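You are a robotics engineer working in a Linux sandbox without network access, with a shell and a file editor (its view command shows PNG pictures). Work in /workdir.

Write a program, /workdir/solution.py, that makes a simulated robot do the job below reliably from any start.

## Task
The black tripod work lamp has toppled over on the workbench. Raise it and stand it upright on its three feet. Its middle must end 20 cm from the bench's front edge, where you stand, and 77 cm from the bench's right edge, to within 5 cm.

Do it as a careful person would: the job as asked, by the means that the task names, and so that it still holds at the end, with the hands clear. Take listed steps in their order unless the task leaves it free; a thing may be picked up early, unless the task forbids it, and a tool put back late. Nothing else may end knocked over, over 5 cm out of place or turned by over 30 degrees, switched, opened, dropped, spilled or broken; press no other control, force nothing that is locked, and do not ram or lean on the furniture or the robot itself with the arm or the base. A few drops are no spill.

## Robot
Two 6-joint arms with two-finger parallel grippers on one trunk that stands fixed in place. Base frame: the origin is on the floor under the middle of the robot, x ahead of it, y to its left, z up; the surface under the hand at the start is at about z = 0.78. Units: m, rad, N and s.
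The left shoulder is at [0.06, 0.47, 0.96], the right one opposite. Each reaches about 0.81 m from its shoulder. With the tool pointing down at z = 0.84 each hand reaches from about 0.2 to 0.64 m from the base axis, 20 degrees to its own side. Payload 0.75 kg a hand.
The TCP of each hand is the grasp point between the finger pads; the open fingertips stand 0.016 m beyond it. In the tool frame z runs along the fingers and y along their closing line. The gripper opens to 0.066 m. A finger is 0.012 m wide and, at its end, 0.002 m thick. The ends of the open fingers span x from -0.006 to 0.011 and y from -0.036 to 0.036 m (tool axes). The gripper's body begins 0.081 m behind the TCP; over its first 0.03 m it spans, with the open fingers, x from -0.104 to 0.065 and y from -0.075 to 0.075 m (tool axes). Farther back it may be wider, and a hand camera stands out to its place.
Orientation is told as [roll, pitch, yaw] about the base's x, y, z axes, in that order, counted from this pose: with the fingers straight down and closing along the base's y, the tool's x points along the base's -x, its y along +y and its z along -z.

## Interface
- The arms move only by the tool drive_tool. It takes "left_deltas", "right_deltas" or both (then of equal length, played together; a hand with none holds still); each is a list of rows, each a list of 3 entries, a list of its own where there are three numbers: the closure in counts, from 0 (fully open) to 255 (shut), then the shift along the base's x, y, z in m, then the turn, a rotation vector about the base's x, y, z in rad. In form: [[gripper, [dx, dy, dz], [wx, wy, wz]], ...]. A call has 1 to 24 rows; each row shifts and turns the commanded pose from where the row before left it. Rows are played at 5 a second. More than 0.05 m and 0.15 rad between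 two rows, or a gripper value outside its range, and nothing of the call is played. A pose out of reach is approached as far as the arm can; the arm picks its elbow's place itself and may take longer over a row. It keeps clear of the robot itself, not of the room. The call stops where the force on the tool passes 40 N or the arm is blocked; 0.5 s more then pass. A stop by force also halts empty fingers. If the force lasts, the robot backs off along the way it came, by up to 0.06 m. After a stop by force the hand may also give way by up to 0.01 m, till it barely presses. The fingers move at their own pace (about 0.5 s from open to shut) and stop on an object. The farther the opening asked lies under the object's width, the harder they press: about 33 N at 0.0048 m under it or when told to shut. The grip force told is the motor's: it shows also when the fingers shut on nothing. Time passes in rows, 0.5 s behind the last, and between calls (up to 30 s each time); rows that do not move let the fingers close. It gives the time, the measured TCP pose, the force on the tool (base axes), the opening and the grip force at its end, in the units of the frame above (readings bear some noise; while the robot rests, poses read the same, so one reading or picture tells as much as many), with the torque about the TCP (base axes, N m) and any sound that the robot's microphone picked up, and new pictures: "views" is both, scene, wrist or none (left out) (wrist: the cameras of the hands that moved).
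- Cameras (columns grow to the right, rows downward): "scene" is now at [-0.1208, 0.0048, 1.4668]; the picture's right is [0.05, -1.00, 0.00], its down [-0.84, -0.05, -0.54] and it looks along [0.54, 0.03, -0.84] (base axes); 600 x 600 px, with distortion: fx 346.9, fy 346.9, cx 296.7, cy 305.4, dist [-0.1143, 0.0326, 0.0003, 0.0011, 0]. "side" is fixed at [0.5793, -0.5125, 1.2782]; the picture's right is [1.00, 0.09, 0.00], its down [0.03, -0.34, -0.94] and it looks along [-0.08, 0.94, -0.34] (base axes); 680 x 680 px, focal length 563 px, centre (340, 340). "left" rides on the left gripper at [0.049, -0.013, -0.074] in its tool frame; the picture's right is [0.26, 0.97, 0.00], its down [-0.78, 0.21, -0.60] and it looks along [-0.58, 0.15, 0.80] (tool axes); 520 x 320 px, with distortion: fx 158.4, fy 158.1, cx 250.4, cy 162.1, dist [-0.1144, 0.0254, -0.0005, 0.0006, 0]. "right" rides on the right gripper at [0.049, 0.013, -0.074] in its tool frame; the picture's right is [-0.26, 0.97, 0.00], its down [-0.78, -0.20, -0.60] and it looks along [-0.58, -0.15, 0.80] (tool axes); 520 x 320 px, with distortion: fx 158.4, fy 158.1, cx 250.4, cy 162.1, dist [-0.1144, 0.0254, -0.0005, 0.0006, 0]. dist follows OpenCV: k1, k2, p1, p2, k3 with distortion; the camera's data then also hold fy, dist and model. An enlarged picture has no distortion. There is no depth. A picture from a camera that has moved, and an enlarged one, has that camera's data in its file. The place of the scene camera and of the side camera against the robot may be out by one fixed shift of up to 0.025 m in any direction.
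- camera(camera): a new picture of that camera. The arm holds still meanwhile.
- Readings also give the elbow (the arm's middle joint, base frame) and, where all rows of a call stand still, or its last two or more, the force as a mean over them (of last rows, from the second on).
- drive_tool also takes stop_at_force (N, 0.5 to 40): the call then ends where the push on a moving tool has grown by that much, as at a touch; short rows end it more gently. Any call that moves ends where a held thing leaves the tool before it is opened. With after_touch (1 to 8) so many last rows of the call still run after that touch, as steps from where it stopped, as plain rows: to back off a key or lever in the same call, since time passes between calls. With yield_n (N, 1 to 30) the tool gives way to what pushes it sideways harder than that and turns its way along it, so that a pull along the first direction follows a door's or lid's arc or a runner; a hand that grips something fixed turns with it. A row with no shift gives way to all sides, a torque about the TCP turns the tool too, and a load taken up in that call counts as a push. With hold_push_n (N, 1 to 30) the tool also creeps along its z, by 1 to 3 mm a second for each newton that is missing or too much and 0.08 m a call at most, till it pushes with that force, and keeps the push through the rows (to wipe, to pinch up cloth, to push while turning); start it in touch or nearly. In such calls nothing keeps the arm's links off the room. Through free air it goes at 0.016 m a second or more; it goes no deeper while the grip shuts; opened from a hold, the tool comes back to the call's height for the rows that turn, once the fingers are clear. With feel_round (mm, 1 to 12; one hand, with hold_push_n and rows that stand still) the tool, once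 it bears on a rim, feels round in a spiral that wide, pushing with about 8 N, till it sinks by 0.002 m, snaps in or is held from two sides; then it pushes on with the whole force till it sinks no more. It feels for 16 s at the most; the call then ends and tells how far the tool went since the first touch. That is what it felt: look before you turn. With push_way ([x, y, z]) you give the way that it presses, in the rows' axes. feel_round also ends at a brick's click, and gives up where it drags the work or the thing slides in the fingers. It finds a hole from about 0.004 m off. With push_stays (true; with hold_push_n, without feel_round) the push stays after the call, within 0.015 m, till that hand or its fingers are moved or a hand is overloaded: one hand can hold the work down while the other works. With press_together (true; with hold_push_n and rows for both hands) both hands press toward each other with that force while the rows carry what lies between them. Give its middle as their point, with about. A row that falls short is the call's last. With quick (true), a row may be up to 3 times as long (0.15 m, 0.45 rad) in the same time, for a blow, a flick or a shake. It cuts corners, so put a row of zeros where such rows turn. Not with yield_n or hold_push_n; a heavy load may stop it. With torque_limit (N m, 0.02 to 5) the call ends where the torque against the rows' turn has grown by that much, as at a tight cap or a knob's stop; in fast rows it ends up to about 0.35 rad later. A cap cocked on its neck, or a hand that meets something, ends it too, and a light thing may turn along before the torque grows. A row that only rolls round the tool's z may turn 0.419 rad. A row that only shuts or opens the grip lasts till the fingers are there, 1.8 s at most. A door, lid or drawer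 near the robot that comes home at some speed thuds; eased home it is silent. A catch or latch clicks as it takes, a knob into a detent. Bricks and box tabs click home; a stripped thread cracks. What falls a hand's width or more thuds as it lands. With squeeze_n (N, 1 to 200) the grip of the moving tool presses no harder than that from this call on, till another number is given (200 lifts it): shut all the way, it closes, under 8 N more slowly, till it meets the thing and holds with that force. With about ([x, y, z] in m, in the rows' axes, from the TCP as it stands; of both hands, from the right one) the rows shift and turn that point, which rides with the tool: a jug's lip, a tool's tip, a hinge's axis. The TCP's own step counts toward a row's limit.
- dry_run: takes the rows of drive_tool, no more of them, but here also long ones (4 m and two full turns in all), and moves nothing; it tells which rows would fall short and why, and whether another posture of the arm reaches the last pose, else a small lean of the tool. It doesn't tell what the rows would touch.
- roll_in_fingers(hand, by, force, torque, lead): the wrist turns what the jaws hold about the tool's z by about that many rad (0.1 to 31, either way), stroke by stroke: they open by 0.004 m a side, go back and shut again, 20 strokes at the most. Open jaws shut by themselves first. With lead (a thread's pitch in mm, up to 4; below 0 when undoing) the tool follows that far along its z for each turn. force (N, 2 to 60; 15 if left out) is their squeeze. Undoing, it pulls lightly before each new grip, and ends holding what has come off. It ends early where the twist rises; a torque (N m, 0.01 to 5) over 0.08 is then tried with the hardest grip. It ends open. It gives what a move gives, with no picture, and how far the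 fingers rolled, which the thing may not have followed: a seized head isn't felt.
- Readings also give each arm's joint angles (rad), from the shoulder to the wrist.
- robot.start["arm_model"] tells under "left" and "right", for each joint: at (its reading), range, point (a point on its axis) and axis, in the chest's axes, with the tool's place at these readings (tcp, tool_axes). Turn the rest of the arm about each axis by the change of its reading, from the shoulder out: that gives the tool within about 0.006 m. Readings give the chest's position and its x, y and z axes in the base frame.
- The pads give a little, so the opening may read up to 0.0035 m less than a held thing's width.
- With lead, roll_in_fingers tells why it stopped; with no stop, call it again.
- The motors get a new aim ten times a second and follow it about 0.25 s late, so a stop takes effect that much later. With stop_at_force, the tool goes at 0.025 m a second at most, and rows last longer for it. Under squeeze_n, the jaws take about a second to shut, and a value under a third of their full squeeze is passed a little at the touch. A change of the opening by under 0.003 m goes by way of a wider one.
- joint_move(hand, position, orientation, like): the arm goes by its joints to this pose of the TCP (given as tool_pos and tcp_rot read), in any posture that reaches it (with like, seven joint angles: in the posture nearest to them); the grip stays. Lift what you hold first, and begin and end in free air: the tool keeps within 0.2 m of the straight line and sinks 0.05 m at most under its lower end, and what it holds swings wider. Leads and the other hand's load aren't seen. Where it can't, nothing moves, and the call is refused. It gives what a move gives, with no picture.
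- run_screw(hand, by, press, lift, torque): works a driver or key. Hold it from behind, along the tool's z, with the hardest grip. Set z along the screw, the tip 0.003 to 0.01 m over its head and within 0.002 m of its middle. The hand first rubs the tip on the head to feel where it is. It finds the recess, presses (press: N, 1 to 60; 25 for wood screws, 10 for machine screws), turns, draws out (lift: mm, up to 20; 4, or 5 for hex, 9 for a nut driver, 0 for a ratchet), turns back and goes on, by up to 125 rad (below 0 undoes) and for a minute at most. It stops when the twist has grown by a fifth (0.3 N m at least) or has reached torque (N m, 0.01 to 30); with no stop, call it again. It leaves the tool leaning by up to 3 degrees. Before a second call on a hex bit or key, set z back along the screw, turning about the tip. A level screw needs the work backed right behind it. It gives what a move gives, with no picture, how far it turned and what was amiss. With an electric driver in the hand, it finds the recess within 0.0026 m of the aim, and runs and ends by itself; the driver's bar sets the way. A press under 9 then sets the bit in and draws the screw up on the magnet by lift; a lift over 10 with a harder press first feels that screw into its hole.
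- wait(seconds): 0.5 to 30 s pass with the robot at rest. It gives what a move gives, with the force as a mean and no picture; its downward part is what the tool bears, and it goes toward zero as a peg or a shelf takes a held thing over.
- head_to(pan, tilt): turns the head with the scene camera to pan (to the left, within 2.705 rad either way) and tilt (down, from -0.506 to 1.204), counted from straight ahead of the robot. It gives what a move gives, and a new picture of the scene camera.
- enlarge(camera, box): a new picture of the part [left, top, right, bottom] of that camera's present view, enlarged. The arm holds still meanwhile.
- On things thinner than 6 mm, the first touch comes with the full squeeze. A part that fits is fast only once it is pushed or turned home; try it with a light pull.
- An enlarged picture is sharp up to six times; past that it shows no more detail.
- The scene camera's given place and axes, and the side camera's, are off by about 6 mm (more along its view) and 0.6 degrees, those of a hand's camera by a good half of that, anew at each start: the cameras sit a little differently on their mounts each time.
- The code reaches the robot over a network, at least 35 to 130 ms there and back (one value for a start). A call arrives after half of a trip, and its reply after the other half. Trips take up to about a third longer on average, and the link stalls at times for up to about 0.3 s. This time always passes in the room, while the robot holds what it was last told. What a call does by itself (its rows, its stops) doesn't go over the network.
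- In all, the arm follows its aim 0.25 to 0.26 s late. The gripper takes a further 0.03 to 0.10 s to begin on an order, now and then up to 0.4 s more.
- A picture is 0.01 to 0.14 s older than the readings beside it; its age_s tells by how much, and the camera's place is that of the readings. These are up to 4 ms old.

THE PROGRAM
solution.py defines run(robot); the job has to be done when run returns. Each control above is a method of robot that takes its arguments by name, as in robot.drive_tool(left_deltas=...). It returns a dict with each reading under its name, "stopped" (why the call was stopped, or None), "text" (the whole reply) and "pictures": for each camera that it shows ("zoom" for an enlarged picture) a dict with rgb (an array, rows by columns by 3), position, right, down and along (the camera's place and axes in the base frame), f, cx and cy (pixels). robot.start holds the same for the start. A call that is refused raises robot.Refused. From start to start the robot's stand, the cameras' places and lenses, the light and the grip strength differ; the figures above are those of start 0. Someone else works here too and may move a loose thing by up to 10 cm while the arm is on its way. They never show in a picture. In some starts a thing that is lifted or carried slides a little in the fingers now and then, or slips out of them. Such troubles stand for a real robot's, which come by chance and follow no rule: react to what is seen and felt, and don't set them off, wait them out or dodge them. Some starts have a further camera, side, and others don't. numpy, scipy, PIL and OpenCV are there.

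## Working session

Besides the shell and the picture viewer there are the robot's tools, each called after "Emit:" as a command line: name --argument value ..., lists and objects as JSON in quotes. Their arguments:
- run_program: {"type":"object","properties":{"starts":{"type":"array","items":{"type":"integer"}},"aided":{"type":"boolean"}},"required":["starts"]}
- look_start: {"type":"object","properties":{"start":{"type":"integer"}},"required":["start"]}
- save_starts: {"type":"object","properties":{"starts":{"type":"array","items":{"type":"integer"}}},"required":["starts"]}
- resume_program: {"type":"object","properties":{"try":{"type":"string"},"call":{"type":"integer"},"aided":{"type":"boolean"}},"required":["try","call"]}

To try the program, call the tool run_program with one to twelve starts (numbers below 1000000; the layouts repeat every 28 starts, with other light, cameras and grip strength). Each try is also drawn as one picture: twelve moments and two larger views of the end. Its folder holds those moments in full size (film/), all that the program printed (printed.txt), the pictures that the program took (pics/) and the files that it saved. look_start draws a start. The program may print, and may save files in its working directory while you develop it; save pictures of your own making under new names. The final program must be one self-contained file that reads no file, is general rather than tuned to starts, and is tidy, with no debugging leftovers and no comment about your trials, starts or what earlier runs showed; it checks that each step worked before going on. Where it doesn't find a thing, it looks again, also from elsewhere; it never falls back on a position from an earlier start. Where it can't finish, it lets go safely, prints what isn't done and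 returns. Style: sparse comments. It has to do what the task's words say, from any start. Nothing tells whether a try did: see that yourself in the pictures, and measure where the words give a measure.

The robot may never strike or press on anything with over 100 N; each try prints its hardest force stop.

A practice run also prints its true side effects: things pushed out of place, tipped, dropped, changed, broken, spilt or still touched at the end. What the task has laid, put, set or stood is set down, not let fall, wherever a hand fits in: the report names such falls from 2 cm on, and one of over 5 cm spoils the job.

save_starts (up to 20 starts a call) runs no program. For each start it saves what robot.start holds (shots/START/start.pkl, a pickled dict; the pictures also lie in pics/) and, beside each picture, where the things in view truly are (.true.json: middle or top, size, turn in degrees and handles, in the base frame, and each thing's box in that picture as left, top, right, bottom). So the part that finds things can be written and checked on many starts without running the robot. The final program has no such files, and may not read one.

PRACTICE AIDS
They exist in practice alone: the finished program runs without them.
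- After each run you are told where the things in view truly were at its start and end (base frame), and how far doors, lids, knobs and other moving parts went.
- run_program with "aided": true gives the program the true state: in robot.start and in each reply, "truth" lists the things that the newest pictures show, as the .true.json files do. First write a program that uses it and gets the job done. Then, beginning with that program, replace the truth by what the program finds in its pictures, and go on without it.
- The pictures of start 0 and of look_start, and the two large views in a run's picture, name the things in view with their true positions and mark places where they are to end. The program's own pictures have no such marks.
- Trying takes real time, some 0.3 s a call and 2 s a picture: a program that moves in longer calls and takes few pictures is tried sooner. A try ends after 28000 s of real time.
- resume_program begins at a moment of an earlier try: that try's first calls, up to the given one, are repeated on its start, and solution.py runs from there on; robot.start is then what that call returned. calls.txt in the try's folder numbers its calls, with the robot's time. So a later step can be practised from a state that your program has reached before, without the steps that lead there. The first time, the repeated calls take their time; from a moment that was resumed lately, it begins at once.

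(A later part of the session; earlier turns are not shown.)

```bash
cd /workdir && cat src/a_geom.py src/b_vision.py
```

```text
"""Raise the toppled tripod work lamp and stand it at its place on the bench."""
from collections import Counter, namedtuple
from contextlib import suppress
from itertools import product

import cv2
import numpy as np
from scipy.ndimage import binary_propagation, distance_transform_edt, map_coordinates
from scipy.spatial import ConvexHull
from scipy.spatial.distance import cdist
from scipy.spatial.transform import Rotation

FROM_FRONT, FROM_RIGHT = 0.20, 0.77
BENCH_Z, RIM, TALLEST, STAND_ABOVE_BENCH = 0.78, 0.014, 0.25, 0.06
UP = np.array([0.0, 0.0, 1.0])
DOWN = np.diag([-1.0, 1.0, -1.0])


class Trouble(Exception):
    """A step did not work."""


def ask(robot, control, **arguments):
    try:
        return getattr(robot, control)(**arguments)
    except robot.Refused as refusal:
        raise Trouble(f"{control} was refused ({refusal})") from None


# ---------------------------------------------------------------- geometry

def unit(v):
    return np.asarray(v, float) / np.linalg.norm(v)


def turn(rotvec):
    return Rotation.from_rotvec(rotvec).as_matrix()


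def rotvec(R):
    return Rotation.from_matrix(R).as_rotvec()


def pose(R=np.eye(3), p=(0, 0, 0)):
    T = np.eye(4)
    T[:3, :3], T[:3, 3] = R, p
    return T


def apply(T, X):
    return np.asarray(X) @ T[:3, :3].T + T[:3, 3]


def turned_about(T, w, point):
    R = turn(w)
    return pose(R, point - R @ point) @ T


def shifted(T, d):
    return pose(p=d) @ T


def difference(A, B, point=(0, 0, 0)):
    """Distance and angle between two poses of one body, measured at a point of it."""
    return (np.linalg.norm(apply(A, point) - apply(B, point)),
            np.linalg.norm(rotvec(A[:3, :3] @ B[:3, :3].T)))


def lean(T):
    return np.arccos(np.clip(T[2, 2], -1, 1))


def levelling(v):
    """Shortest turn that makes v point up."""
    axis = np.cross(v, UP)
    return axis / max(np.linalg.norm(axis), 1e-9) * np.arccos(np.clip(v[2], -1, 1))


def gap(a, b):
    """Least distance between two sets of balls (x, y, z, radius)."""
    a, b = a.reshape(-1, 4), b.reshape(-1, 4)
    return (cdist(a[:, :3], b[:, :3]) - a[:, 3:] - b[:, 3]).min()


def carried(balls, poses):
    """The balls at each of the poses."""
    poses = np.asarray(poses).reshape(-1, 4, 4)
    centres = balls[:, :3] @ poses[:, :3, :3].transpose(0, 2, 1) + poses[:, None, :3, 3]
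    return np.dstack([centres, np.broadcast_to(balls[:, 3], centres.shape[:2])])


def radial(angle):
    return np.array([np.cos(angle), np.sin(angle), 0.0])


# ---------------------------------------------------------------- the lamp
# Lamp frame: origin between the soles, z up the column. The legs look alike after a third of a turn.

def rod(a, b, ra, rb):
    w = unit(b - a)
    u = unit(np.cross(w, [0.0, 1.0, 0.0]))
    t = np.linspace(0, 2 * np.pi, 16, endpoint=False)
    ring = np.outer(np.cos(t), u) + np.outer(np.sin(t), np.cross(w, u))
    return np.r_[a + ra * ring, b + rb * ring]


def block(z, half, r):
    signs = np.array([[i, j, k] for i in (-1, 1) for j in (-1, 1) for k in (-1, 1)])
    corner = np.array(half) - r + r * np.r_[np.eye(3), np.ones((1, 3)) / np.sqrt(3)]
    return np.concatenate([z * UP + s * corner for s in signs])


LEGS = [radial(np.radians(a)) for a in (48, 168, 288)]
FEET = np.array([0.1715 * e for e in LEGS])
COLLARS = [(0.0967 * e + 0.094 * UP, 0.0837 * e + 0.1083 * UP) for e in LEGS]
RODS = ([(f + 0.012 * UP, a, 0.0062) for f, (a, _) in zip(FEET, COLLARS)]
        + [(b, 0.012 * e + 0.186 * UP, 0.0078) for e, (_, b) in zip(LEGS, COLLARS)]
        + [(0.2193 * UP, 0.296 * UP, 0.0088), (0.15 * UP, 0.1848 * UP, 0.0088)])
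HUB, HINGE = 0.202 * UP, 0.3177 * UP
THIRDS = [pose(turn(k * 2 * np.pi / 3 * UP)) for k in range(3)]
BLACK_PARTS = 9


class Shape:
    """The lamp with its head tipped and turned: convex parts (the black ones first), and balls that fill it."""

    def __init__(self, nod, third):
        self.nod, self.third = nod, third
        head = THIRDS[third] @ turned_about(pose(), [nod, 0, 0], HINGE)
        # Halfway between the column and the centre of a box round the three feet.
        self.middle = apply(THIRDS[third], 0.017 * radial(np.radians(140)))
        self.switch = apply(head, 0.4045 * UP)
        self.parts = ([rod(f, f + 0.0137 * UP, 0.0149, 0.0104) for f in FEET]
                      + [rod(a, b, 0.0104, 0.0104) for a, b in COLLARS]
                      + [rod(0.1848 * UP, 0.2193 * UP, 0.0219, 0.0219),
                         apply(THIRDS[third], block(0.3105, (0.0105, 0.0138, 0.0147), 0.003)),
                         apply(head, block(0.3653, (0.0498, 0.0158, 0.0343), 0.005))]
                      + [rod(a, b, r, r) for a, b, r in RODS])
        points = np.concatenate(self.parts)
        self.hull = points[ConvexHull(points).vertices]
        self.balls = np.array(
            [[*p, r] for a, b, r in RODS for p in np.linspace(a, b, 7)]
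            + [[*(f + 0.007 * UP), 0.015] for f in FEET] + [[*(a + b) / 2, 0.012] for a, b in COLLARS]
            + [[*HUB, 0.023], [*HINGE, 0.018]]
            + [[*apply(head, [x, 0, z]), 0.021] for x in (-0.034, 0, 0.034) for z in (0.348, 0.383)])

    def lowest(self, T):
        return apply(T, self.hull)[:, 2].min()

    def resting_poses(self):
        """Upright, and lying on each pair of feet and the head; the hub over the origin."""
        turns, feet = [np.eye(3)], np.concatenate(self.parts[:3])
        for e in LEGS:
            for angle in np.radians(np.arange(85, 120, 0.25)):
                R = turn(levelling(np.cos(angle) * UP + np.sin(angle) * e))
                if (self.parts[BLACK_PARTS - 1] @ R[2]).min() <= (feet @ R[2]).min():
                    break
            turns.append(R)
        return [pose(R, [*-(R @ HUB)[:2], -self.lowest(pose(R))]) for R in turns]


SHAPES = [Shape(nod, third) for nod in np.radians(np.arange(0, 51, 5)) for third in range(3)]


# ---------------------------------------------------------------- seeing the lamp

class Picture:
    def __init__(self, data, shift=0.0):
        self.rgb = np.asarray(data["rgb"])
        self.height, self.width = self.rgb.shape[:2]
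        self.position = np.array(data["position"], float) + shift
        self.axes = np.array([data["right"], data["down"], data["along"]], float)
        self.f = np.array([data["f"], data.get("fy", data["f"])], float)
        self.centre = np.array([data["cx"], data["cy"]]) - 0.5
        self.dist = np.array(data.get("dist", np.zeros(5)), float)
        grey = cv2.GaussianBlur(self.rgb.mean(2).astype(np.float32), (0, 0), 0.6)
        self.grey = grey / max(np.percentile(grey, 85), 1.0)
        self.dark = np.clip((0.55 - self.grey) / 0.2, 0, 1)
        red, green, blue = cv2.split(cv2.GaussianBlur(self.rgb.astype(np.float32), (0, 0), 0.8))
        yellow = np.minimum(red, green) - blue > 0.26 * (np.maximum(red, green) + 40)
        _, _, stats, centres = cv2.connectedComponentsWithStats(yellow.astype(np.uint8))
        self.spots, self.spot_sizes = centres[1:], np.sqrt(stats[1:, cv2.CC_STAT_AREA])

    def depth(self, X):
        return (X - self.position) @ self.axes[2]

    def project(self, X):
        d = (X - self.position) @ self.axes.T
        q = d[..., :2] / np.maximum(d[..., 2:], 0.01)
        r2 = np.minimum((q * q).sum(-1, keepdims=True), 6.0)
        k1, k2, p1, p2 = self.dist[:4]
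        q = q * (1 + k1 * r2 + k2 * r2 ** 2 + 2 * (q @ [p2, p1])[..., None]) + r2 * [p2, p1]
        return self.centre + self.f * q

    def inside(self, uv, margin=0):
        return ((uv >= margin) & (uv <= [self.width - 1 - margin, self.height - 1 - margin])).all(-1)

    def sample(self, uv, image=None):
        image = self.grey if image is None else image
        return map_coordinates(image, [uv[..., 1], uv[..., 0]], order=1, mode="nearest")

    def scale(self, X):
        """Pixels per metre at X."""
        return self.f[0] / np.maximum(self.depth(X), 0.03)

    def switch_near(self, X, reach):
        """The pixel of the nearest yellow spot of the switch's size within `reach` of X, or None."""
        off = np.linalg.norm(self.spots - self.project(X), axis=1) / self.scale(X)
        fitting = (np.abs(self.spot_sizes / self.scale(X) - 0.016) < 0.005) & (off < reach)
        return self.spots[fitting][off[fitting].argmin()] if fitting.any() else None


def outline(pic, shape, T):
    """Points on the black parts' free outline: lamp point, pixel, outward normal, part."""
    cover = np.zeros((pic.height, pic.width), np.uint8)
    found = [(np.zeros((0, 3)), np.zeros((0, 2)), np.zeros((0, 2)), np.zeros(0, int))]
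    for part, V in enumerate(shape.parts):
        X = apply(T, V)
        if pic.depth(X).min() < 0.02:
            continue
        uv = pic.project(X)
        a = cv2.convexHull(uv.astype(np.float32), returnPoints=False)[:, 0]
        cv2.fillConvexPoly(cover, np.round(uv[a] * 16).astype(np.int32), 1 + (part >= BLACK_PARTS), shift=4)
        if part < BLACK_PARTS:
            b = np.roll(a, -1)
            side = uv[b] - uv[a]
            length = np.linalg.norm(side, axis=1) + 1e-9
            ends = np.cumsum(length)
            count = 60 if part == BLACK_PARTS - 1 else 36
            s = (np.arange(count) + 0.5) * ends[-1] / count
            i = np.searchsorted(ends, s)
            w = (1 - (ends[i] - s) / length[i])[:, None]
            point = V[a[i]] * (1 - w) + V[b[i]] * w
            normal = side[i, ::-1] * [1, -1] / length[i, None]
            found.append((point, pic.project(apply(T, point)), normal, np.full(count, part)))
    point, uv, normal, part = (np.concatenate(x) for x in zip(*found))
    free = pic.inside(uv, 4)
    outside, inside = (cover[tuple(np.round(uv[free] + s * normal[free]).astype(int).T[::-1])] for s in (2.5, -2))
    free[free] = (outside == 0) & (inside < 2)
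    return point[free], uv[free], normal[free], part[free]


def edge_offsets(pic, uv, normal, reach):
    """Pixels along each normal to the nearest step from black to bright; nan where there is none."""
    top = np.ceil(min(reach.max(), 40))
    s = np.arange(-top - 2, top + 2.1, 0.5)
    grey = pic.sample(uv[:, None] + s[:, None] * normal[:, None])
    inner, outer, slope, s = grey[:, :-8], grey[:, 8:], grey[:, 5:-3] - grey[:, 3:-5], s[4:-4]
    step = (inner < 0.42) & (outer > 0.4) & (outer > 1.6 * inner) & (np.abs(s) <= reach[:, None])
    merit = step * slope * np.exp(-(s / reach[:, None]) ** 2)
    row, j = np.arange(len(uv)), merit.argmax(1)
    middle = (inner[row, j] + outer[row, j]) / 2
    fine = np.clip((middle - grey[row, j + 4]) / np.maximum(slope[row, j], 1e-3), -1, 1)
    return np.where(merit[row, j] > 0.02, s[j] + fine, np.nan)


def refine(pic, shape, T, doubt):
    """Fit the lamp's pose to the picture's edges, starting within about `doubt` (rad, m) of it."""
    start, prior = T, np.diag(np.repeat(doubt, 3) ** -2.0)
    for reach in (0.012, 0.009, 0.006, 0.004, 0.003, 0.002, 0.002):
        point, uv, normal, _ = outline(pic, shape, T)
        if len(uv) < 12:
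            break
        offset = edge_offsets(pic, uv, normal, np.maximum(reach * pic.scale(apply(T, point)), 1.5))
        ok = np.isfinite(offset)
        if ok.sum() < 12:
            break
        point, normal, edge = point[ok], normal[ok], uv[ok] + offset[ok, None] * normal[ok]
        spot = pic.switch_near(apply(T, shape.switch), 3 * reach)
        if spot is not None:
            point, edge = np.r_[point, [shape.switch] * 60], np.r_[edge, [spot] * 60]
            normal = np.r_[normal, np.tile(np.eye(2), (30, 1))]
        spread = np.maximum(0.3 * reach * pic.scale(apply(T, point)), 0.5)
        for _ in range(3):
            X, hub = apply(T, point), apply(T, HUB)
            uv = pic.project(X)
            miss = ((edge - uv) * normal).sum(1) / spread
            slope = np.stack([((pic.project(X + 1e-4 * e) - uv) * normal).sum(1) for e in np.eye(3)], 1) / 1e-4
            J = np.c_[np.cross(X - hub, slope), slope] / spread[:, None]
            weight = 0.2 / (1 + miss ** 2)
            drift = np.r_[rotvec(T[:3, :3] @ start[:3, :3].T), hub - apply(start, HUB)]
            step = np.linalg.solve(J.T * weight @ J + prior, J.T @ (weight * miss) - prior @ drift)
            T = shifted(turned_about(T, step[:3], hub), step[3:])
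    return T


def agreement(pic, shape, T):
    """Per black part: the share of its outline that the picture confirms, less what it refutes; last, the switch."""
    point, uv, normal, part = outline(pic, shape, T)
    if len(uv) == 0:
        return np.zeros(BLACK_PARTS + 1)
    scale = pic.scale(apply(T, point))
    slack = np.maximum(0.0012 * scale, 0.9)
    confirmed = np.abs(edge_offsets(pic, uv, normal, 2 * slack)) < slack
    refuted = pic.sample(uv - np.outer([0.003, 0.006, 0.009], scale)[..., None] * normal).min(0) > 0.55
    votes = np.bincount(part, confirmed * 1.0 - refuted, BLACK_PARTS)
    switch = pic.switch_near(apply(T, shape.switch), 0.004) is not None
    return np.r_[votes / np.maximum(np.bincount(part, minlength=BLACK_PARTS), 14), 0.8 * switch]


def blob_maps(pic):
    """For a radius in pixels: how much each pixel looks like a black part with a bright surround."""
    maps = {}

    def blobs(radius):
        r = max(int(round(radius)), 2)
        if r not in maps:
            core = cv2.GaussianBlur(pic.dark, (0, 0), 0.4 * r)
            maps[r] = core * (1.15 - cv2.blur(pic.dark, (5 * r, 5 * r))) - 0.5 * (1 - core)
        return maps[r]
    return blobs


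def resting_guesses(pic, shape, bench_z, count=8):
    """The likeliest places of a lamp at rest, by a search over the bench."""
    cell, pad = 0.005, 60
    xs, ys = np.arange(0.1, 1.0, cell), np.arange(-0.55, 0.9, cell)
    grid = np.stack(np.meshgrid(xs, ys, indexing="ij"), -1)
    blobs = blob_maps(pic)
    centres = np.array([V.mean(0) for V in shape.parts[:BLACK_PARTS]])
    radii = [0.012] * 3 + [0.01] * 3 + [0.02, 0.013, 0.025]
    guesses = []
    for rest in shape.resting_poses():
        spots, layers = apply(rest, centres), []
        for spot, radius in zip(spots, radii):
            X = np.dstack([grid, np.full(grid.shape[:2], bench_z + spot[2])])
            uv = pic.project(X)
            layer = pic.sample(uv, blobs(radius * pic.scale(X.mean((0, 1))))) * pic.inside(uv)
            layers.append(np.pad(cv2.dilate(layer.astype(np.float32), np.ones((3, 3))), pad))
        for yaw in np.radians(np.arange(0, 360, 3)):
            R = turn(yaw * UP)
            steps = pad + np.round(spots @ R[:2].T / cell).astype(int)
            total = sum(layer[i:i + len(xs), j:j + len(ys)] for layer, (i, j) in zip(layers, steps))
            i, j = np.unravel_index(total.argmax(), total.shape)
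            guesses.append((total[i, j], pose(R, [xs[i], ys[j], bench_z]) @ rest))
    best = []
    for _, T in sorted(guesses, key=lambda g: -g[0]):
        if all(d > 0.02 or a > 0.12 for d, a in (difference(T, B, HUB) for B in best)):
            best.append(T)
            if len(best) == count:
                break
    return best


def nearby_guesses(pic, shape, T, doubt, pivot, count=4):
    """The likeliest poses within about `doubt` (rad about the pivot, m) of T, by a random search that narrows in."""
    point, _, normal, part = (x[::2] for x in outline(pic, shape, T))
    if len(point) == 0:
        return []
    spread, random = np.repeat(doubt, 3), np.random.default_rng(0)
    arms, scale = apply(T, np.r_[point, [shape.switch]]) - pivot, pic.scale(apply(T, point))[:, None]
    weight = 1 / np.maximum(np.bincount(part)[part], 7)
    spot = pic.switch_near(apply(T, shape.switch), 0.1)

    def merit(moves, width):
        uv = pic.project(arms @ turn(moves[:, :3]).transpose(0, 2, 1) + pivot + moves[:, None, 3:])
        off = np.inf if spot is None else np.linalg.norm(uv[:, -1] - spot, axis=1) / (width * scale.mean())
        uv, step = uv[:, :-1], width * scale * normal
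        contrast = (pic.sample(uv - step, pic.dark) - pic.sample(uv + step, pic.dark)) * pic.inside(uv)
        return contrast @ weight + 2 / (1 + off ** 2) - 0.04 * ((moves / spread) ** 2).sum(1)

    moves = random.normal(size=(3000, 6)) * spread
    moves = moves[np.argsort(-merit(moves, 0.01))[:24]]
    for jitter, width in ((0.4, 0.01), (0.3, 0.008), (0.2, 0.006), (0.15, 0.005), (0.1, 0.004), (0.06, 0.003)):
        trials = moves[:, None] + random.normal(size=(len(moves), 50, 6)) * spread * jitter
        trials[:, 0] = moves
        merits = merit(trials.reshape(-1, 6), width).reshape(len(moves), -1)
        moves = trials[np.arange(len(moves)), merits.argmax(1)]
    return [shifted(turned_about(T, m[:3], pivot), m[3:]) for m in moves[np.argsort(-merits.max(1))[:count]]]


def best_fit(pic, shape, guesses, doubt=(0.05, 0.012)):
    """The best of the refined guesses, and how many parts' worth of outline agree with it."""
    fits = [refine(pic, shape, guess, doubt) for guess in guesses]
    return max(((T, agreement(pic, shape, T).sum()) for T in fits), key=lambda fit: fit[1])
```

```bash
cd /workdir && cat src/c_bench.py src/d_arm.py src/e_plan.py
```

```text
# ---------------------------------------------------------------- seeing the bench

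def plane_grid(xs, ys, z):
    return np.stack(np.meshgrid(xs, ys, z, indexing="ij"), -1)


def top_mask(pic, shape, lamp):
    """Pixels with the colour of the bench top under the resting lamp, and those of the lamp and its shadow."""
    log = np.log(cv2.GaussianBlur(pic.rgb.astype(np.float32), (0, 0), 1.0) + 4)
    colour = np.dstack([log[..., 1], log[..., 0] - log[..., 1], log[..., 2] - log[..., 1]])
    x, y, z = *apply(lamp, HUB)[:2], shape.lowest(lamp)
    span = np.arange(-0.12, 0.121, 0.01)
    uv = pic.project(plane_grid(x + span, y + span, z).reshape(-1, 3))
    u, v = uv[pic.inside(uv)].round().astype(int).T
    bright, red, blue = np.moveaxis(colour - np.median(colour[v, u], axis=0), 2, 0)
    mask = ((bright > -0.8) & (red > -0.13) & (red < 0.17) & (np.abs(blue) < 0.11)).astype(np.uint8)
    own = np.zeros_like(mask)
    for V in shape.parts:
        for X in (apply(lamp, V), apply(lamp, V) * [1, 1, 0] + z * UP):
            cv2.fillConvexPoly(own, cv2.convexHull(pic.project(X).round().astype(np.int32)), 1)
    return cv2.medianBlur(mask | cv2.dilate(own, np.ones((7, 7))), 3).astype(np.float32)


def find_edge(pic, mask, z, inward, depths, along):
    """The straight border of the top on the side opposite to `inward`, as (normal, offset), or None."""
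    across, depths, along = np.cross(UP, inward), np.arange(*depths, 0.002), np.arange(*along, 0.01)
    X = depths[None, :, None] * inward + along[:, None, None] * across + z * UP
    uv = pic.project(X)
    seen = pic.inside(uv, 2)
    top = (pic.sample(uv, mask) > 0.5) & seen
    solid = cv2.erode(top.astype(np.uint8), np.ones((1, 21)), anchor=(0, 0), borderValue=0)
    first, rows = solid.argmax(1), np.arange(len(along))
    ok = (first > 5) & seen[rows, np.maximum(first - 5, 0)]
    s, d = along[ok], depths[first[ok]]
    if len(s) == 0:
        return None
    members = np.zeros(len(s), bool)
    for slope in np.arange(-0.3, 0.3, 0.005):
        near = np.abs((d - slope * s)[:, None] - (d - slope * s)) < 0.004
        members = max(members, near[near.sum(1).argmax()], key=np.sum)
    if members.sum() < 20:
        return None
    slope, offset = np.polyfit(s[members], d[members], 1)
    return unit(inward - slope * across)[:2], offset / np.hypot(1, slope) - RIM


class Bench:
    """Height, edges, the lamp's place and the room that other things may take up."""
    CELL = 0.01

    def __init__(self, z, front, right):
        self.z, self.front = z, front
        self.goal = np.linalg.solve([front[0], right[0]], [front[1] + FROM_FRONT, right[1] + FROM_RIGHT])
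        self.corner = np.array([0.1, -0.6, z])
        self.distance = None

    def from_front(self, X):
        return X[..., :2] @ self.front[0] - self.front[1]

    def survey(self, pic, mask):
        """A thing may be wherever the top is hidden behind a point and is covered near its foot."""
        X = self.corner + self.CELL * plane_grid(np.arange(100), np.arange(155), np.arange(40))
        uv = pic.project(X)
        hidden = (pic.sample(uv, mask) < 0.5) & pic.inside(uv)
        covered = hidden[..., 0] & (self.from_front(X[:, :, 0]) > 2.5 * RIM)
        near = cv2.dilate(covered.astype(np.uint8), np.ones((5, 5))) > 0
        possible = hidden & near[..., None] & (X[..., 2] < self.z + TALLEST)
        possible[..., 0] = covered
        taken = binary_propagation(possible & (X[..., 2] == self.z), mask=possible)
        self.distance = distance_transform_edt(~taken) * self.CELL

    def clearance(self, balls):
        cells = np.moveaxis((balls[..., :3] - self.corner) / self.CELL, -1, 0)
        return map_coordinates(self.distance, cells, order=1, mode="nearest") - balls[..., 3]

    def headroom(self, balls):
        """Height above the bench, or above the robot's own stand in front of it."""
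        floor = self.z + STAND_ABOVE_BENCH * (self.from_front(balls) < balls[..., 3] - 0.02)
        return balls[..., 2] - balls[..., 3] - floor


# ---------------------------------------------------------------- the arms

# The open hand as balls in the tool frame: fingers, rail, camera, bracket and wrist.
HAND = np.array([[0, s * y, z, r] for s in (-1, 1)
                 for y, z, r in ((0.037, 0.011, 0.005), (0.045, -0.02, 0.012), (0.054, -0.055, 0.02))]
                + [[x, y, -0.097, 0.016] for x in (-0.02, 0.015) for y in (-0.06, -0.03, 0, 0.03, 0.06)]
                + [[0.053, y, -0.083, 0.014] for y in (-0.013, 0.013)]
                + [[-0.075, 0, -0.106, 0.025], [-0.115, 0, -0.113, 0.032]]
                + [[0, 0, z, 0.042] for z in (-0.13, -0.165, -0.2)])
CUT_SHORT = ("out of reach", "is now the measured")


class Kinematics:
    """Waist, shoulder, elbow and a spherical wrist; angles as in the readings, less the fixed one."""
    MOVING = [0, 1, 3, 4, 5, 6]

    def __init__(self, model, chest):
        point = np.array(model["point"]) + chest
        self.shoulder = point[1]
        self.upper = np.linalg.norm(point[3] - point[1])
        self.fore = np.linalg.norm(point[5] - point[3])
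        self.hand = np.linalg.norm(np.array(model["tcp"]) + chest - point[5])
        self.sign = np.sign(model["axis"][0][2])
        heading = radial(self.sign * model["at"][0])
        self.bend = np.arctan2((point[3] - point[1]) @ heading, (point[3] - point[1])[2]) - model["at"][1]
        self.low, self.high = np.array(model["range"])[self.MOVING].T
        # In a straighter arm the joints' friction reads as a push that stops the move.
        self.low[2] = 1.0

    def forward(self, q):
        """For rows of joint angles: the tool's poses, and the hand and forearm as balls."""
        upper = Rotation.from_euler("ZY", np.c_[self.sign * q[:, 0], q[:, 1] + self.bend]).as_matrix()
        fore = Rotation.from_euler("ZY", np.c_[self.sign * q[:, 0], q[:, 1] + q[:, 2]]).as_matrix()
        elbow = self.shoulder + self.upper * upper[:, :, 2]
        tools = np.tile(np.eye(4), (len(q), 1, 1))
        tools[:, :3, :3] = fore @ Rotation.from_euler("ZYZ", q[:, 3:] * [self.sign, 1, self.sign]).as_matrix()
        tools[:, :3, 3] = elbow + self.fore * fore[:, :, 2] + self.hand * tools[:, :3, 2]
        links = elbow[:, None] + np.linspace(0, self.fore, 7)[:, None] * fore[:, None, :, 2]
        return tools, np.hstack([carried(HAND, tools), np.dstack([links, np.full(links.shape[:2], 0.045)])])

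    def inverse(self, tools):
        """Joint angles along a path of poses, elbow up and wrist bent forward; None if out of reach."""
        tools = np.asarray(tools)
        w = tools[:, :3, 3] - self.hand * tools[:, :3, 2] - self.shoulder
        d = np.linalg.norm(w, axis=1)
        if d.max() > self.upper + self.fore - 0.008 or d.min() < 0.08:
            return None
        heading, slope = np.arctan2(w[:, 1], w[:, 0]), np.arccos(w[:, 2] / d)
        upper = slope - np.arccos((self.upper ** 2 + d * d - self.fore ** 2) / (2 * self.upper * d))
        fore = slope + np.arccos((self.fore ** 2 + d * d - self.upper ** 2) / (2 * self.fore * d))
        M = Rotation.from_euler("ZY", np.c_[heading, fore]).as_matrix().transpose(0, 2, 1) @ tools[:, :3, :3]
        q = np.c_[self.sign * heading, upper - self.bend, fore - upper + self.bend,
                  self.sign * np.arctan2(M[:, 1, 2], M[:, 0, 2]), np.arccos(np.clip(M[:, 2, 2], -1, 1)),
                  self.sign * np.arctan2(M[:, 2, 1], -M[:, 2, 0])]
        return np.unwrap(q, axis=0)

    def margin(self, q):
        """Radians left to the nearest joint limit, to a straight wrist or to a wrist over the shoulder."""
        if q is None:
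            return -np.inf
        out = self.upper * np.sin(q[:, 1] + self.bend) + self.fore * np.sin(q[:, 1] + q[:, 2])
        return min((q - self.low).min(), (self.high - q).min(), q[:, 4].min() - 0.2, (out.min() - 0.08) / self.upper)


class Arm:
    """One arm, with all places given as the scene camera sees them."""

    def __init__(self, robot, hand):
        self.robot, self.hand, self.grip, self.reading = robot, hand, 0, robot.start
        self.model = Kinematics(robot.start["arm_model"][hand], np.array(robot.start["chest position"]))
        self.side = np.sign(self.model.shoulder[1])
        self.shift = np.zeros(3)
        self.command = self.tool

    def calibrate(self, change):
        self.shift = self.shift + change
        self.model.shoulder = self.model.shoulder + change
        self.command = shifted(self.command, change)

    def read(self, name):
        return np.array(self.reading[f"{self.hand}_{name}"])

    @property
    def tool(self):
        R = Rotation.from_euler("xyz", self.read("tcp_rot")).as_matrix() @ DOWN
        return pose(R, self.read("tool_pos") + self.shift)

    @property
    def joints(self):
        return self.read("joint angles")[Kinematics.MOVING]

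    @property
    def holding(self):
        return self.grip > 0 and self.read("grip_width") > 0.008

    @property
    def park(self):
        return pose(DOWN, self.model.shoulder + [0.27, 0.03 * self.side, 0.2])

    def way_to_lookout(self, inward):
        """Poses that raise the hand high over the bench and swing it inward by that angle."""
        return self.model.forward(np.array([[waist, -0.25, 1.2, 0, 2.05, 0] for waist in np.linspace(0, inward, 6)]))[0]

    def picture(self):
        return Picture(ask(self.robot, "camera", camera=self.hand)["pictures"][self.hand], self.shift)

    def play(self, steps):
        for i in range(0, len(steps), 24):
            rows = [[self.grip, d.tolist(), w.tolist()] for d, w in steps[i:i + 24]]
            self.reading = ask(self.robot, "drive_tool", **{f"{self.hand}_deltas": rows})
            for d, w in steps[i:i + 24]:
                self.command = pose(turn(w) @ self.command[:3, :3], self.command[:3, 3] + d)
            self.log()  # DEV
            if self.reading["stopped"] or any(words in self.reading["text"] for words in CUT_SHORT):
                note(repr(self.reading["text"][:150] + " ... " + self.reading["text"][-300:]))  # DEV
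                self.command = self.tool
                raise Trouble(self.reading["stopped"] or f"the {self.hand} arm fell short")

    def follow(self, tools, step=0.03, angle=0.12, start=None):
        """Steps count from the measured pose, which makes up for the joints' sag and friction."""
        steps, last = [], self.tool if start is None else start
        for T in tools:
            d, w = T[:3, 3] - last[:3, 3], rotvec(T[:3, :3] @ last[:3, :3].T)
            n = max(int(np.ceil(max(np.linalg.norm(d) / step, np.linalg.norm(w) / angle))), 1)
            steps += [(d / n, w / n)] * n
            last = T
        self.aim = last  # DEV
        self.play(steps)
        distance, off = difference(self.tool, last)
        if distance > 0.08 or off > 0.3:
            note(repr(self.reading["text"][:150] + " ... " + self.reading["text"][-300:]))  # DEV
            raise Trouble(f"the {self.hand} arm did not arrive")

    def nudge(self, d, step=0.01):
        self.follow([shifted(self.tool, d)], step)

    def relax(self):
        """Commands the pose that the arm is in, so that it does not spring when the fingers open."""
        self.follow([self.tool], 0.01, 0.04, start=self.command)

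    def set_grip(self, grip):
        self.grip = grip
        self.aim = self.tool  # DEV
        self.play([(np.zeros(3), np.zeros(3))] * 4)
    def log(self):  # DEV
        T = self.tool  # DEV
        note("  t", self.reading["time"], self.hand[0], T[:3, 3].round(3), "err", ((T - self.aim)[:3, 3] * 1000).round(), np.degrees(rotvec(T[:3, :3] @ self.aim[:3, :3].T)).round(), "lead", ((self.command - T)[:3, 3] * 1000).round(), np.degrees(rotvec(self.command[:3, :3] @ T[:3, :3].T)).round(), "F", self.read("force").round(), "w", self.read("grip_width"), "q", self.joints.round(1), self.reading["stopped"] or "")  # DEV
def truth(reading):  # DEV
    for t in reading.get("truth", []):  # DEV
        if t["name"] == "tripod work lamp":  # DEV
            note("   truth", {k: v for k, v in t.items() if k not in ("name", "box", "boxes", "size")})  # DEV
def note(*a):  # DEV
    with open("log.txt", "a") as f:  # DEV
        print(*a, file=f)  # DEV


# ---------------------------------------------------------------- planning

CARRY_HEIGHT, HOVER, RETREAT, STAGES, TIPPING = 0.035, 0.15, 0.11, 16, 0.3
# The spans of the way up in which the lamp is turned, tilted, and shifted along x and y.
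TIMINGS = [((0, 1), (0, 1), (0, 1), (0, 1)),
           ((0.3, 1), (0, 0.7), (0, 0.7), (0, 0.7)),
           ((0, 1), (0.3, 1), (0, 0.6), (0, 0.6)),
           ((0, 0.6), (0.3, 0.85), (0, 0.4), (0.7, 1))]
LIFTS = [0.0, 0.06]
PITCHES = np.radians([0, -15, 15, -30, 30])
Plan = namedtuple("Plan", "arm name grasp path")


def backed(tool, distance):
    return tool @ pose(p=[0, 0, -distance])


def shortfall(value, wanted):
    return max(1 - value / wanted, 0.0) ** 2


def between(a, b):
    return np.linspace(a, b, int(np.abs(b - a).max() / 0.08) + 2)[1:]


def raising_path(shape, lamp, bench, place, yaw, timing, lift):
    """Lamp poses from where it rests to upright at `place`, its lowest point just above the bench."""
    tilt, path = levelling(lamp[:3, 2]), []
    start = apply(lamp, HUB)[:2]
    end = place - (turn(yaw * UP) @ turn(tilt) @ lamp[:3, :3] @ shape.middle)[:2]
    for s in np.linspace(0, 1, STAGES + 1):
        turned, tilted, *moved = (np.interp(s, span, (0, 1)) for span in timing)
        R = turn(turned * yaw * UP) @ turn(tilted * tilt) @ lamp[:3, :3]
        T = pose(R, [*(start + (end - start) * moved - (R @ HUB)[:2]), 0])
        path.append(shifted(T, (bench.z + CARRY_HEIGHT + lift * (1 - s ** 3) - shape.lowest(T)) * UP))


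def path_cost(shape, path, bench):
    """How near the lamp comes to other things, and its feet to the edge; None if too near."""
    landing = shifted(path[-1], -CARRY_HEIGHT * UP)
    edge = bench.from_front(apply(landing, FEET)).min() - 0.015
    balls = carried(shape.balls, [*path, landing])
    room = bench.clearance(balls).min(1)
    if edge < 0.015 or room[-1] < 0.005 or room[2:].min() < min(0.0, room[0]) or bench.headroom(balls[2:-1]).min() < 0.01:
        return None
    return shortfall(edge, 0.07) + shortfall(max(room[2:].min(), 0), 0.06) + shortfall(room[-1], 0.06)


def fall_cost(shape, path, bench, arms):
    """How bad it would be if the lamp slipped on the way and fell back on its side, over its lower feet."""
    heel = FEET[np.argsort(apply(path[0], FEET)[:, 2])[:2]].mean(0)
    falls = [shifted(turned_about(T, levelling(T[:3, 2]) * (1 - lean(path[0]) / lean(T)), apply(T, heel)), -CARRY_HEIGHT * UP)
             for T in path if lean(T) > TIPPING]
    if not falls:
        return 0.0
    balls = carried(shape.balls, falls)
    room = np.minimum(bench.clearance(balls), bench.from_front(balls)).min(1)
    reach = cdist([apply(T, HINGE) for T in falls], [arm.model.shoulder for arm in arms]).min(1)
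    return 2 * np.mean([shortfall(max(r, 0), 0.04) + shortfall(0.7 - d, 0.14) for r, d in zip(room, reach)])


def grasps(shape):
    """Tool poses across the hub in the lamp's frame, each with a cost for being slanted or close to the lamp."""
    for pitch, angle, x in product(PITCHES, np.radians(np.arange(3, 360, 7.5)), (-UP, UP)):
        z = -radial(angle)
        G = pose(np.c_[x, np.cross(z, x), z] @ turn([0, pitch, 0]), HUB + 0.002 * UP + 0.003 * z)
        room = gap(carried(HAND[6:], [backed(G, d) for d in np.arange(0, 0.1, 0.015)]), shape.balls)
        if room > 0.01:
            yield G, shortfall(room, 0.03) + abs(pitch)


def hidden(spots, eye, balls):
    """How many of the spots the balls hide from the eye."""
    sights = np.linspace(spots, eye, 40).transpose(1, 0, 2)
    return sum((cdist(sight, balls[:, :3]) < balls[:, 3] + 0.01).any() for sight in sights)


def arm_cost(arm, shape, lamp, G, path, bench, eye):
    """How hard it is for the arm to take the lamp along the path and get away; None if it cannot."""
    model, landing = arm.model, shifted(path[-1], -CARRY_HEIGHT * UP)
    q = model.inverse([*(backed(lamp @ G, d) for d in (HOVER, HOVER / 2, 0)), *(path @ G),
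                       landing @ G, backed(landing @ G, RETREAT)])
    margin = model.margin(q)
    if margin < 0.05:
        return None
    balls = model.forward(q)[1]
    above, beside = bench.headroom(balls).min(), bench.clearance(balls).min()
    forearm = min(gap(a[len(HAND):], b) for a, b in zip(balls[3:], carried(shape.balls, path)))
    if min(above, beside, forearm) < 0.01:
        return None
    way_out = gap(model.forward(between(q[-1], model.inverse([arm.park])[0]))[1], carried(shape.balls, landing))
    return (2 * shortfall(margin, 0.5) + shortfall(above, 0.04) + shortfall(beside, 0.05) + shortfall(forearm, 0.04)
            + 0.5 * shortfall(max(way_out, 0), 0.07) + 0.4 * np.abs(np.diff(q, axis=0)).max()
            + 0.15 * hidden(apply(landing, FEET), eye, balls[-2]) ** 2)


def best_plan(arms, shape, lamp, bench, place, lift, eye, failures):
    """The arm, grasp and way up with the most room in the joints and on the bench, or None."""
    paths = []
    for timing, yaw in product(TIMINGS, np.radians(np.arange(-180, 180, 10))):
        path = raising_path(shape, lamp, bench, place, yaw, timing, lift)
        cost = path_cost(shape, path, bench)
        if cost is not None:
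            paths.append((cost + fall_cost(shape, path, bench, arms) + 0.05 * abs(yaw), path))
    paths.sort(key=lambda p: p[0])
    best, least = None, np.inf
    for arm, (number, (G, awkward)) in product(arms, enumerate(grasps(shape))):
        if arm.model.margin(arm.model.inverse([backed(lamp @ G, d) for d in (HOVER, HOVER / 2, 0)])) < 0.05:
            continue
        name = arm.hand, number
        for cost, path in paths:
            cost += awkward + 0.5 * max(failures[name] - 1, 0)
            if cost > least:
                break
            extra = arm_cost(arm, shape, lamp, G, path, bench, eye)
            if extra is not None and cost + extra < least:
                best, least = Plan(arm, name, G, path), cost + extra
    best_plan.least = least  # DEV
    return best


def free_way(arm, target, bench, lamp_balls):
    """Tool poses to `target`, straight in joint space or by way of postures that give more room."""
    model, there = arm.model, arm.model.inverse([target])
    if there is None:
        raise Trouble("a pose is out of reach")

    def rate(vias):
        corners = [arm.joints, *vias, there[0]]
        tools, balls = model.forward(np.concatenate([between(a, b) for a, b in zip(corners, corners[1:])]))
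        room = np.minimum(bench.headroom(balls), bench.clearance(balls)).min(1)
        room = np.minimum(room, [gap(b, lamp_balls) for b in balls])
        return 0.01 * len(tools) + sum(shortfall(r, 0.1) for r in room) + 30 * shortfall(room.min(), 0.06), room.min(), tools

    vias, random = np.linspace(arm.joints, there[0], 4)[1:3], np.random.default_rng(0)
    cost, room, tools = rate(vias)
    for spread in np.linspace(0.5, 0.05, 300 if room < 0.08 else 0):
        trial = vias + random.normal(size=vias.shape) * spread * (random.random(vias.shape) < 0.5)
        if model.margin(trial) > 0.1 and (rated := rate(trial))[0] < cost:
            vias, (cost, room, tools) = trial, rated
    note("  way", len(tools), round(room, 3), round(cost, 2))  # DEV
    return tools
```

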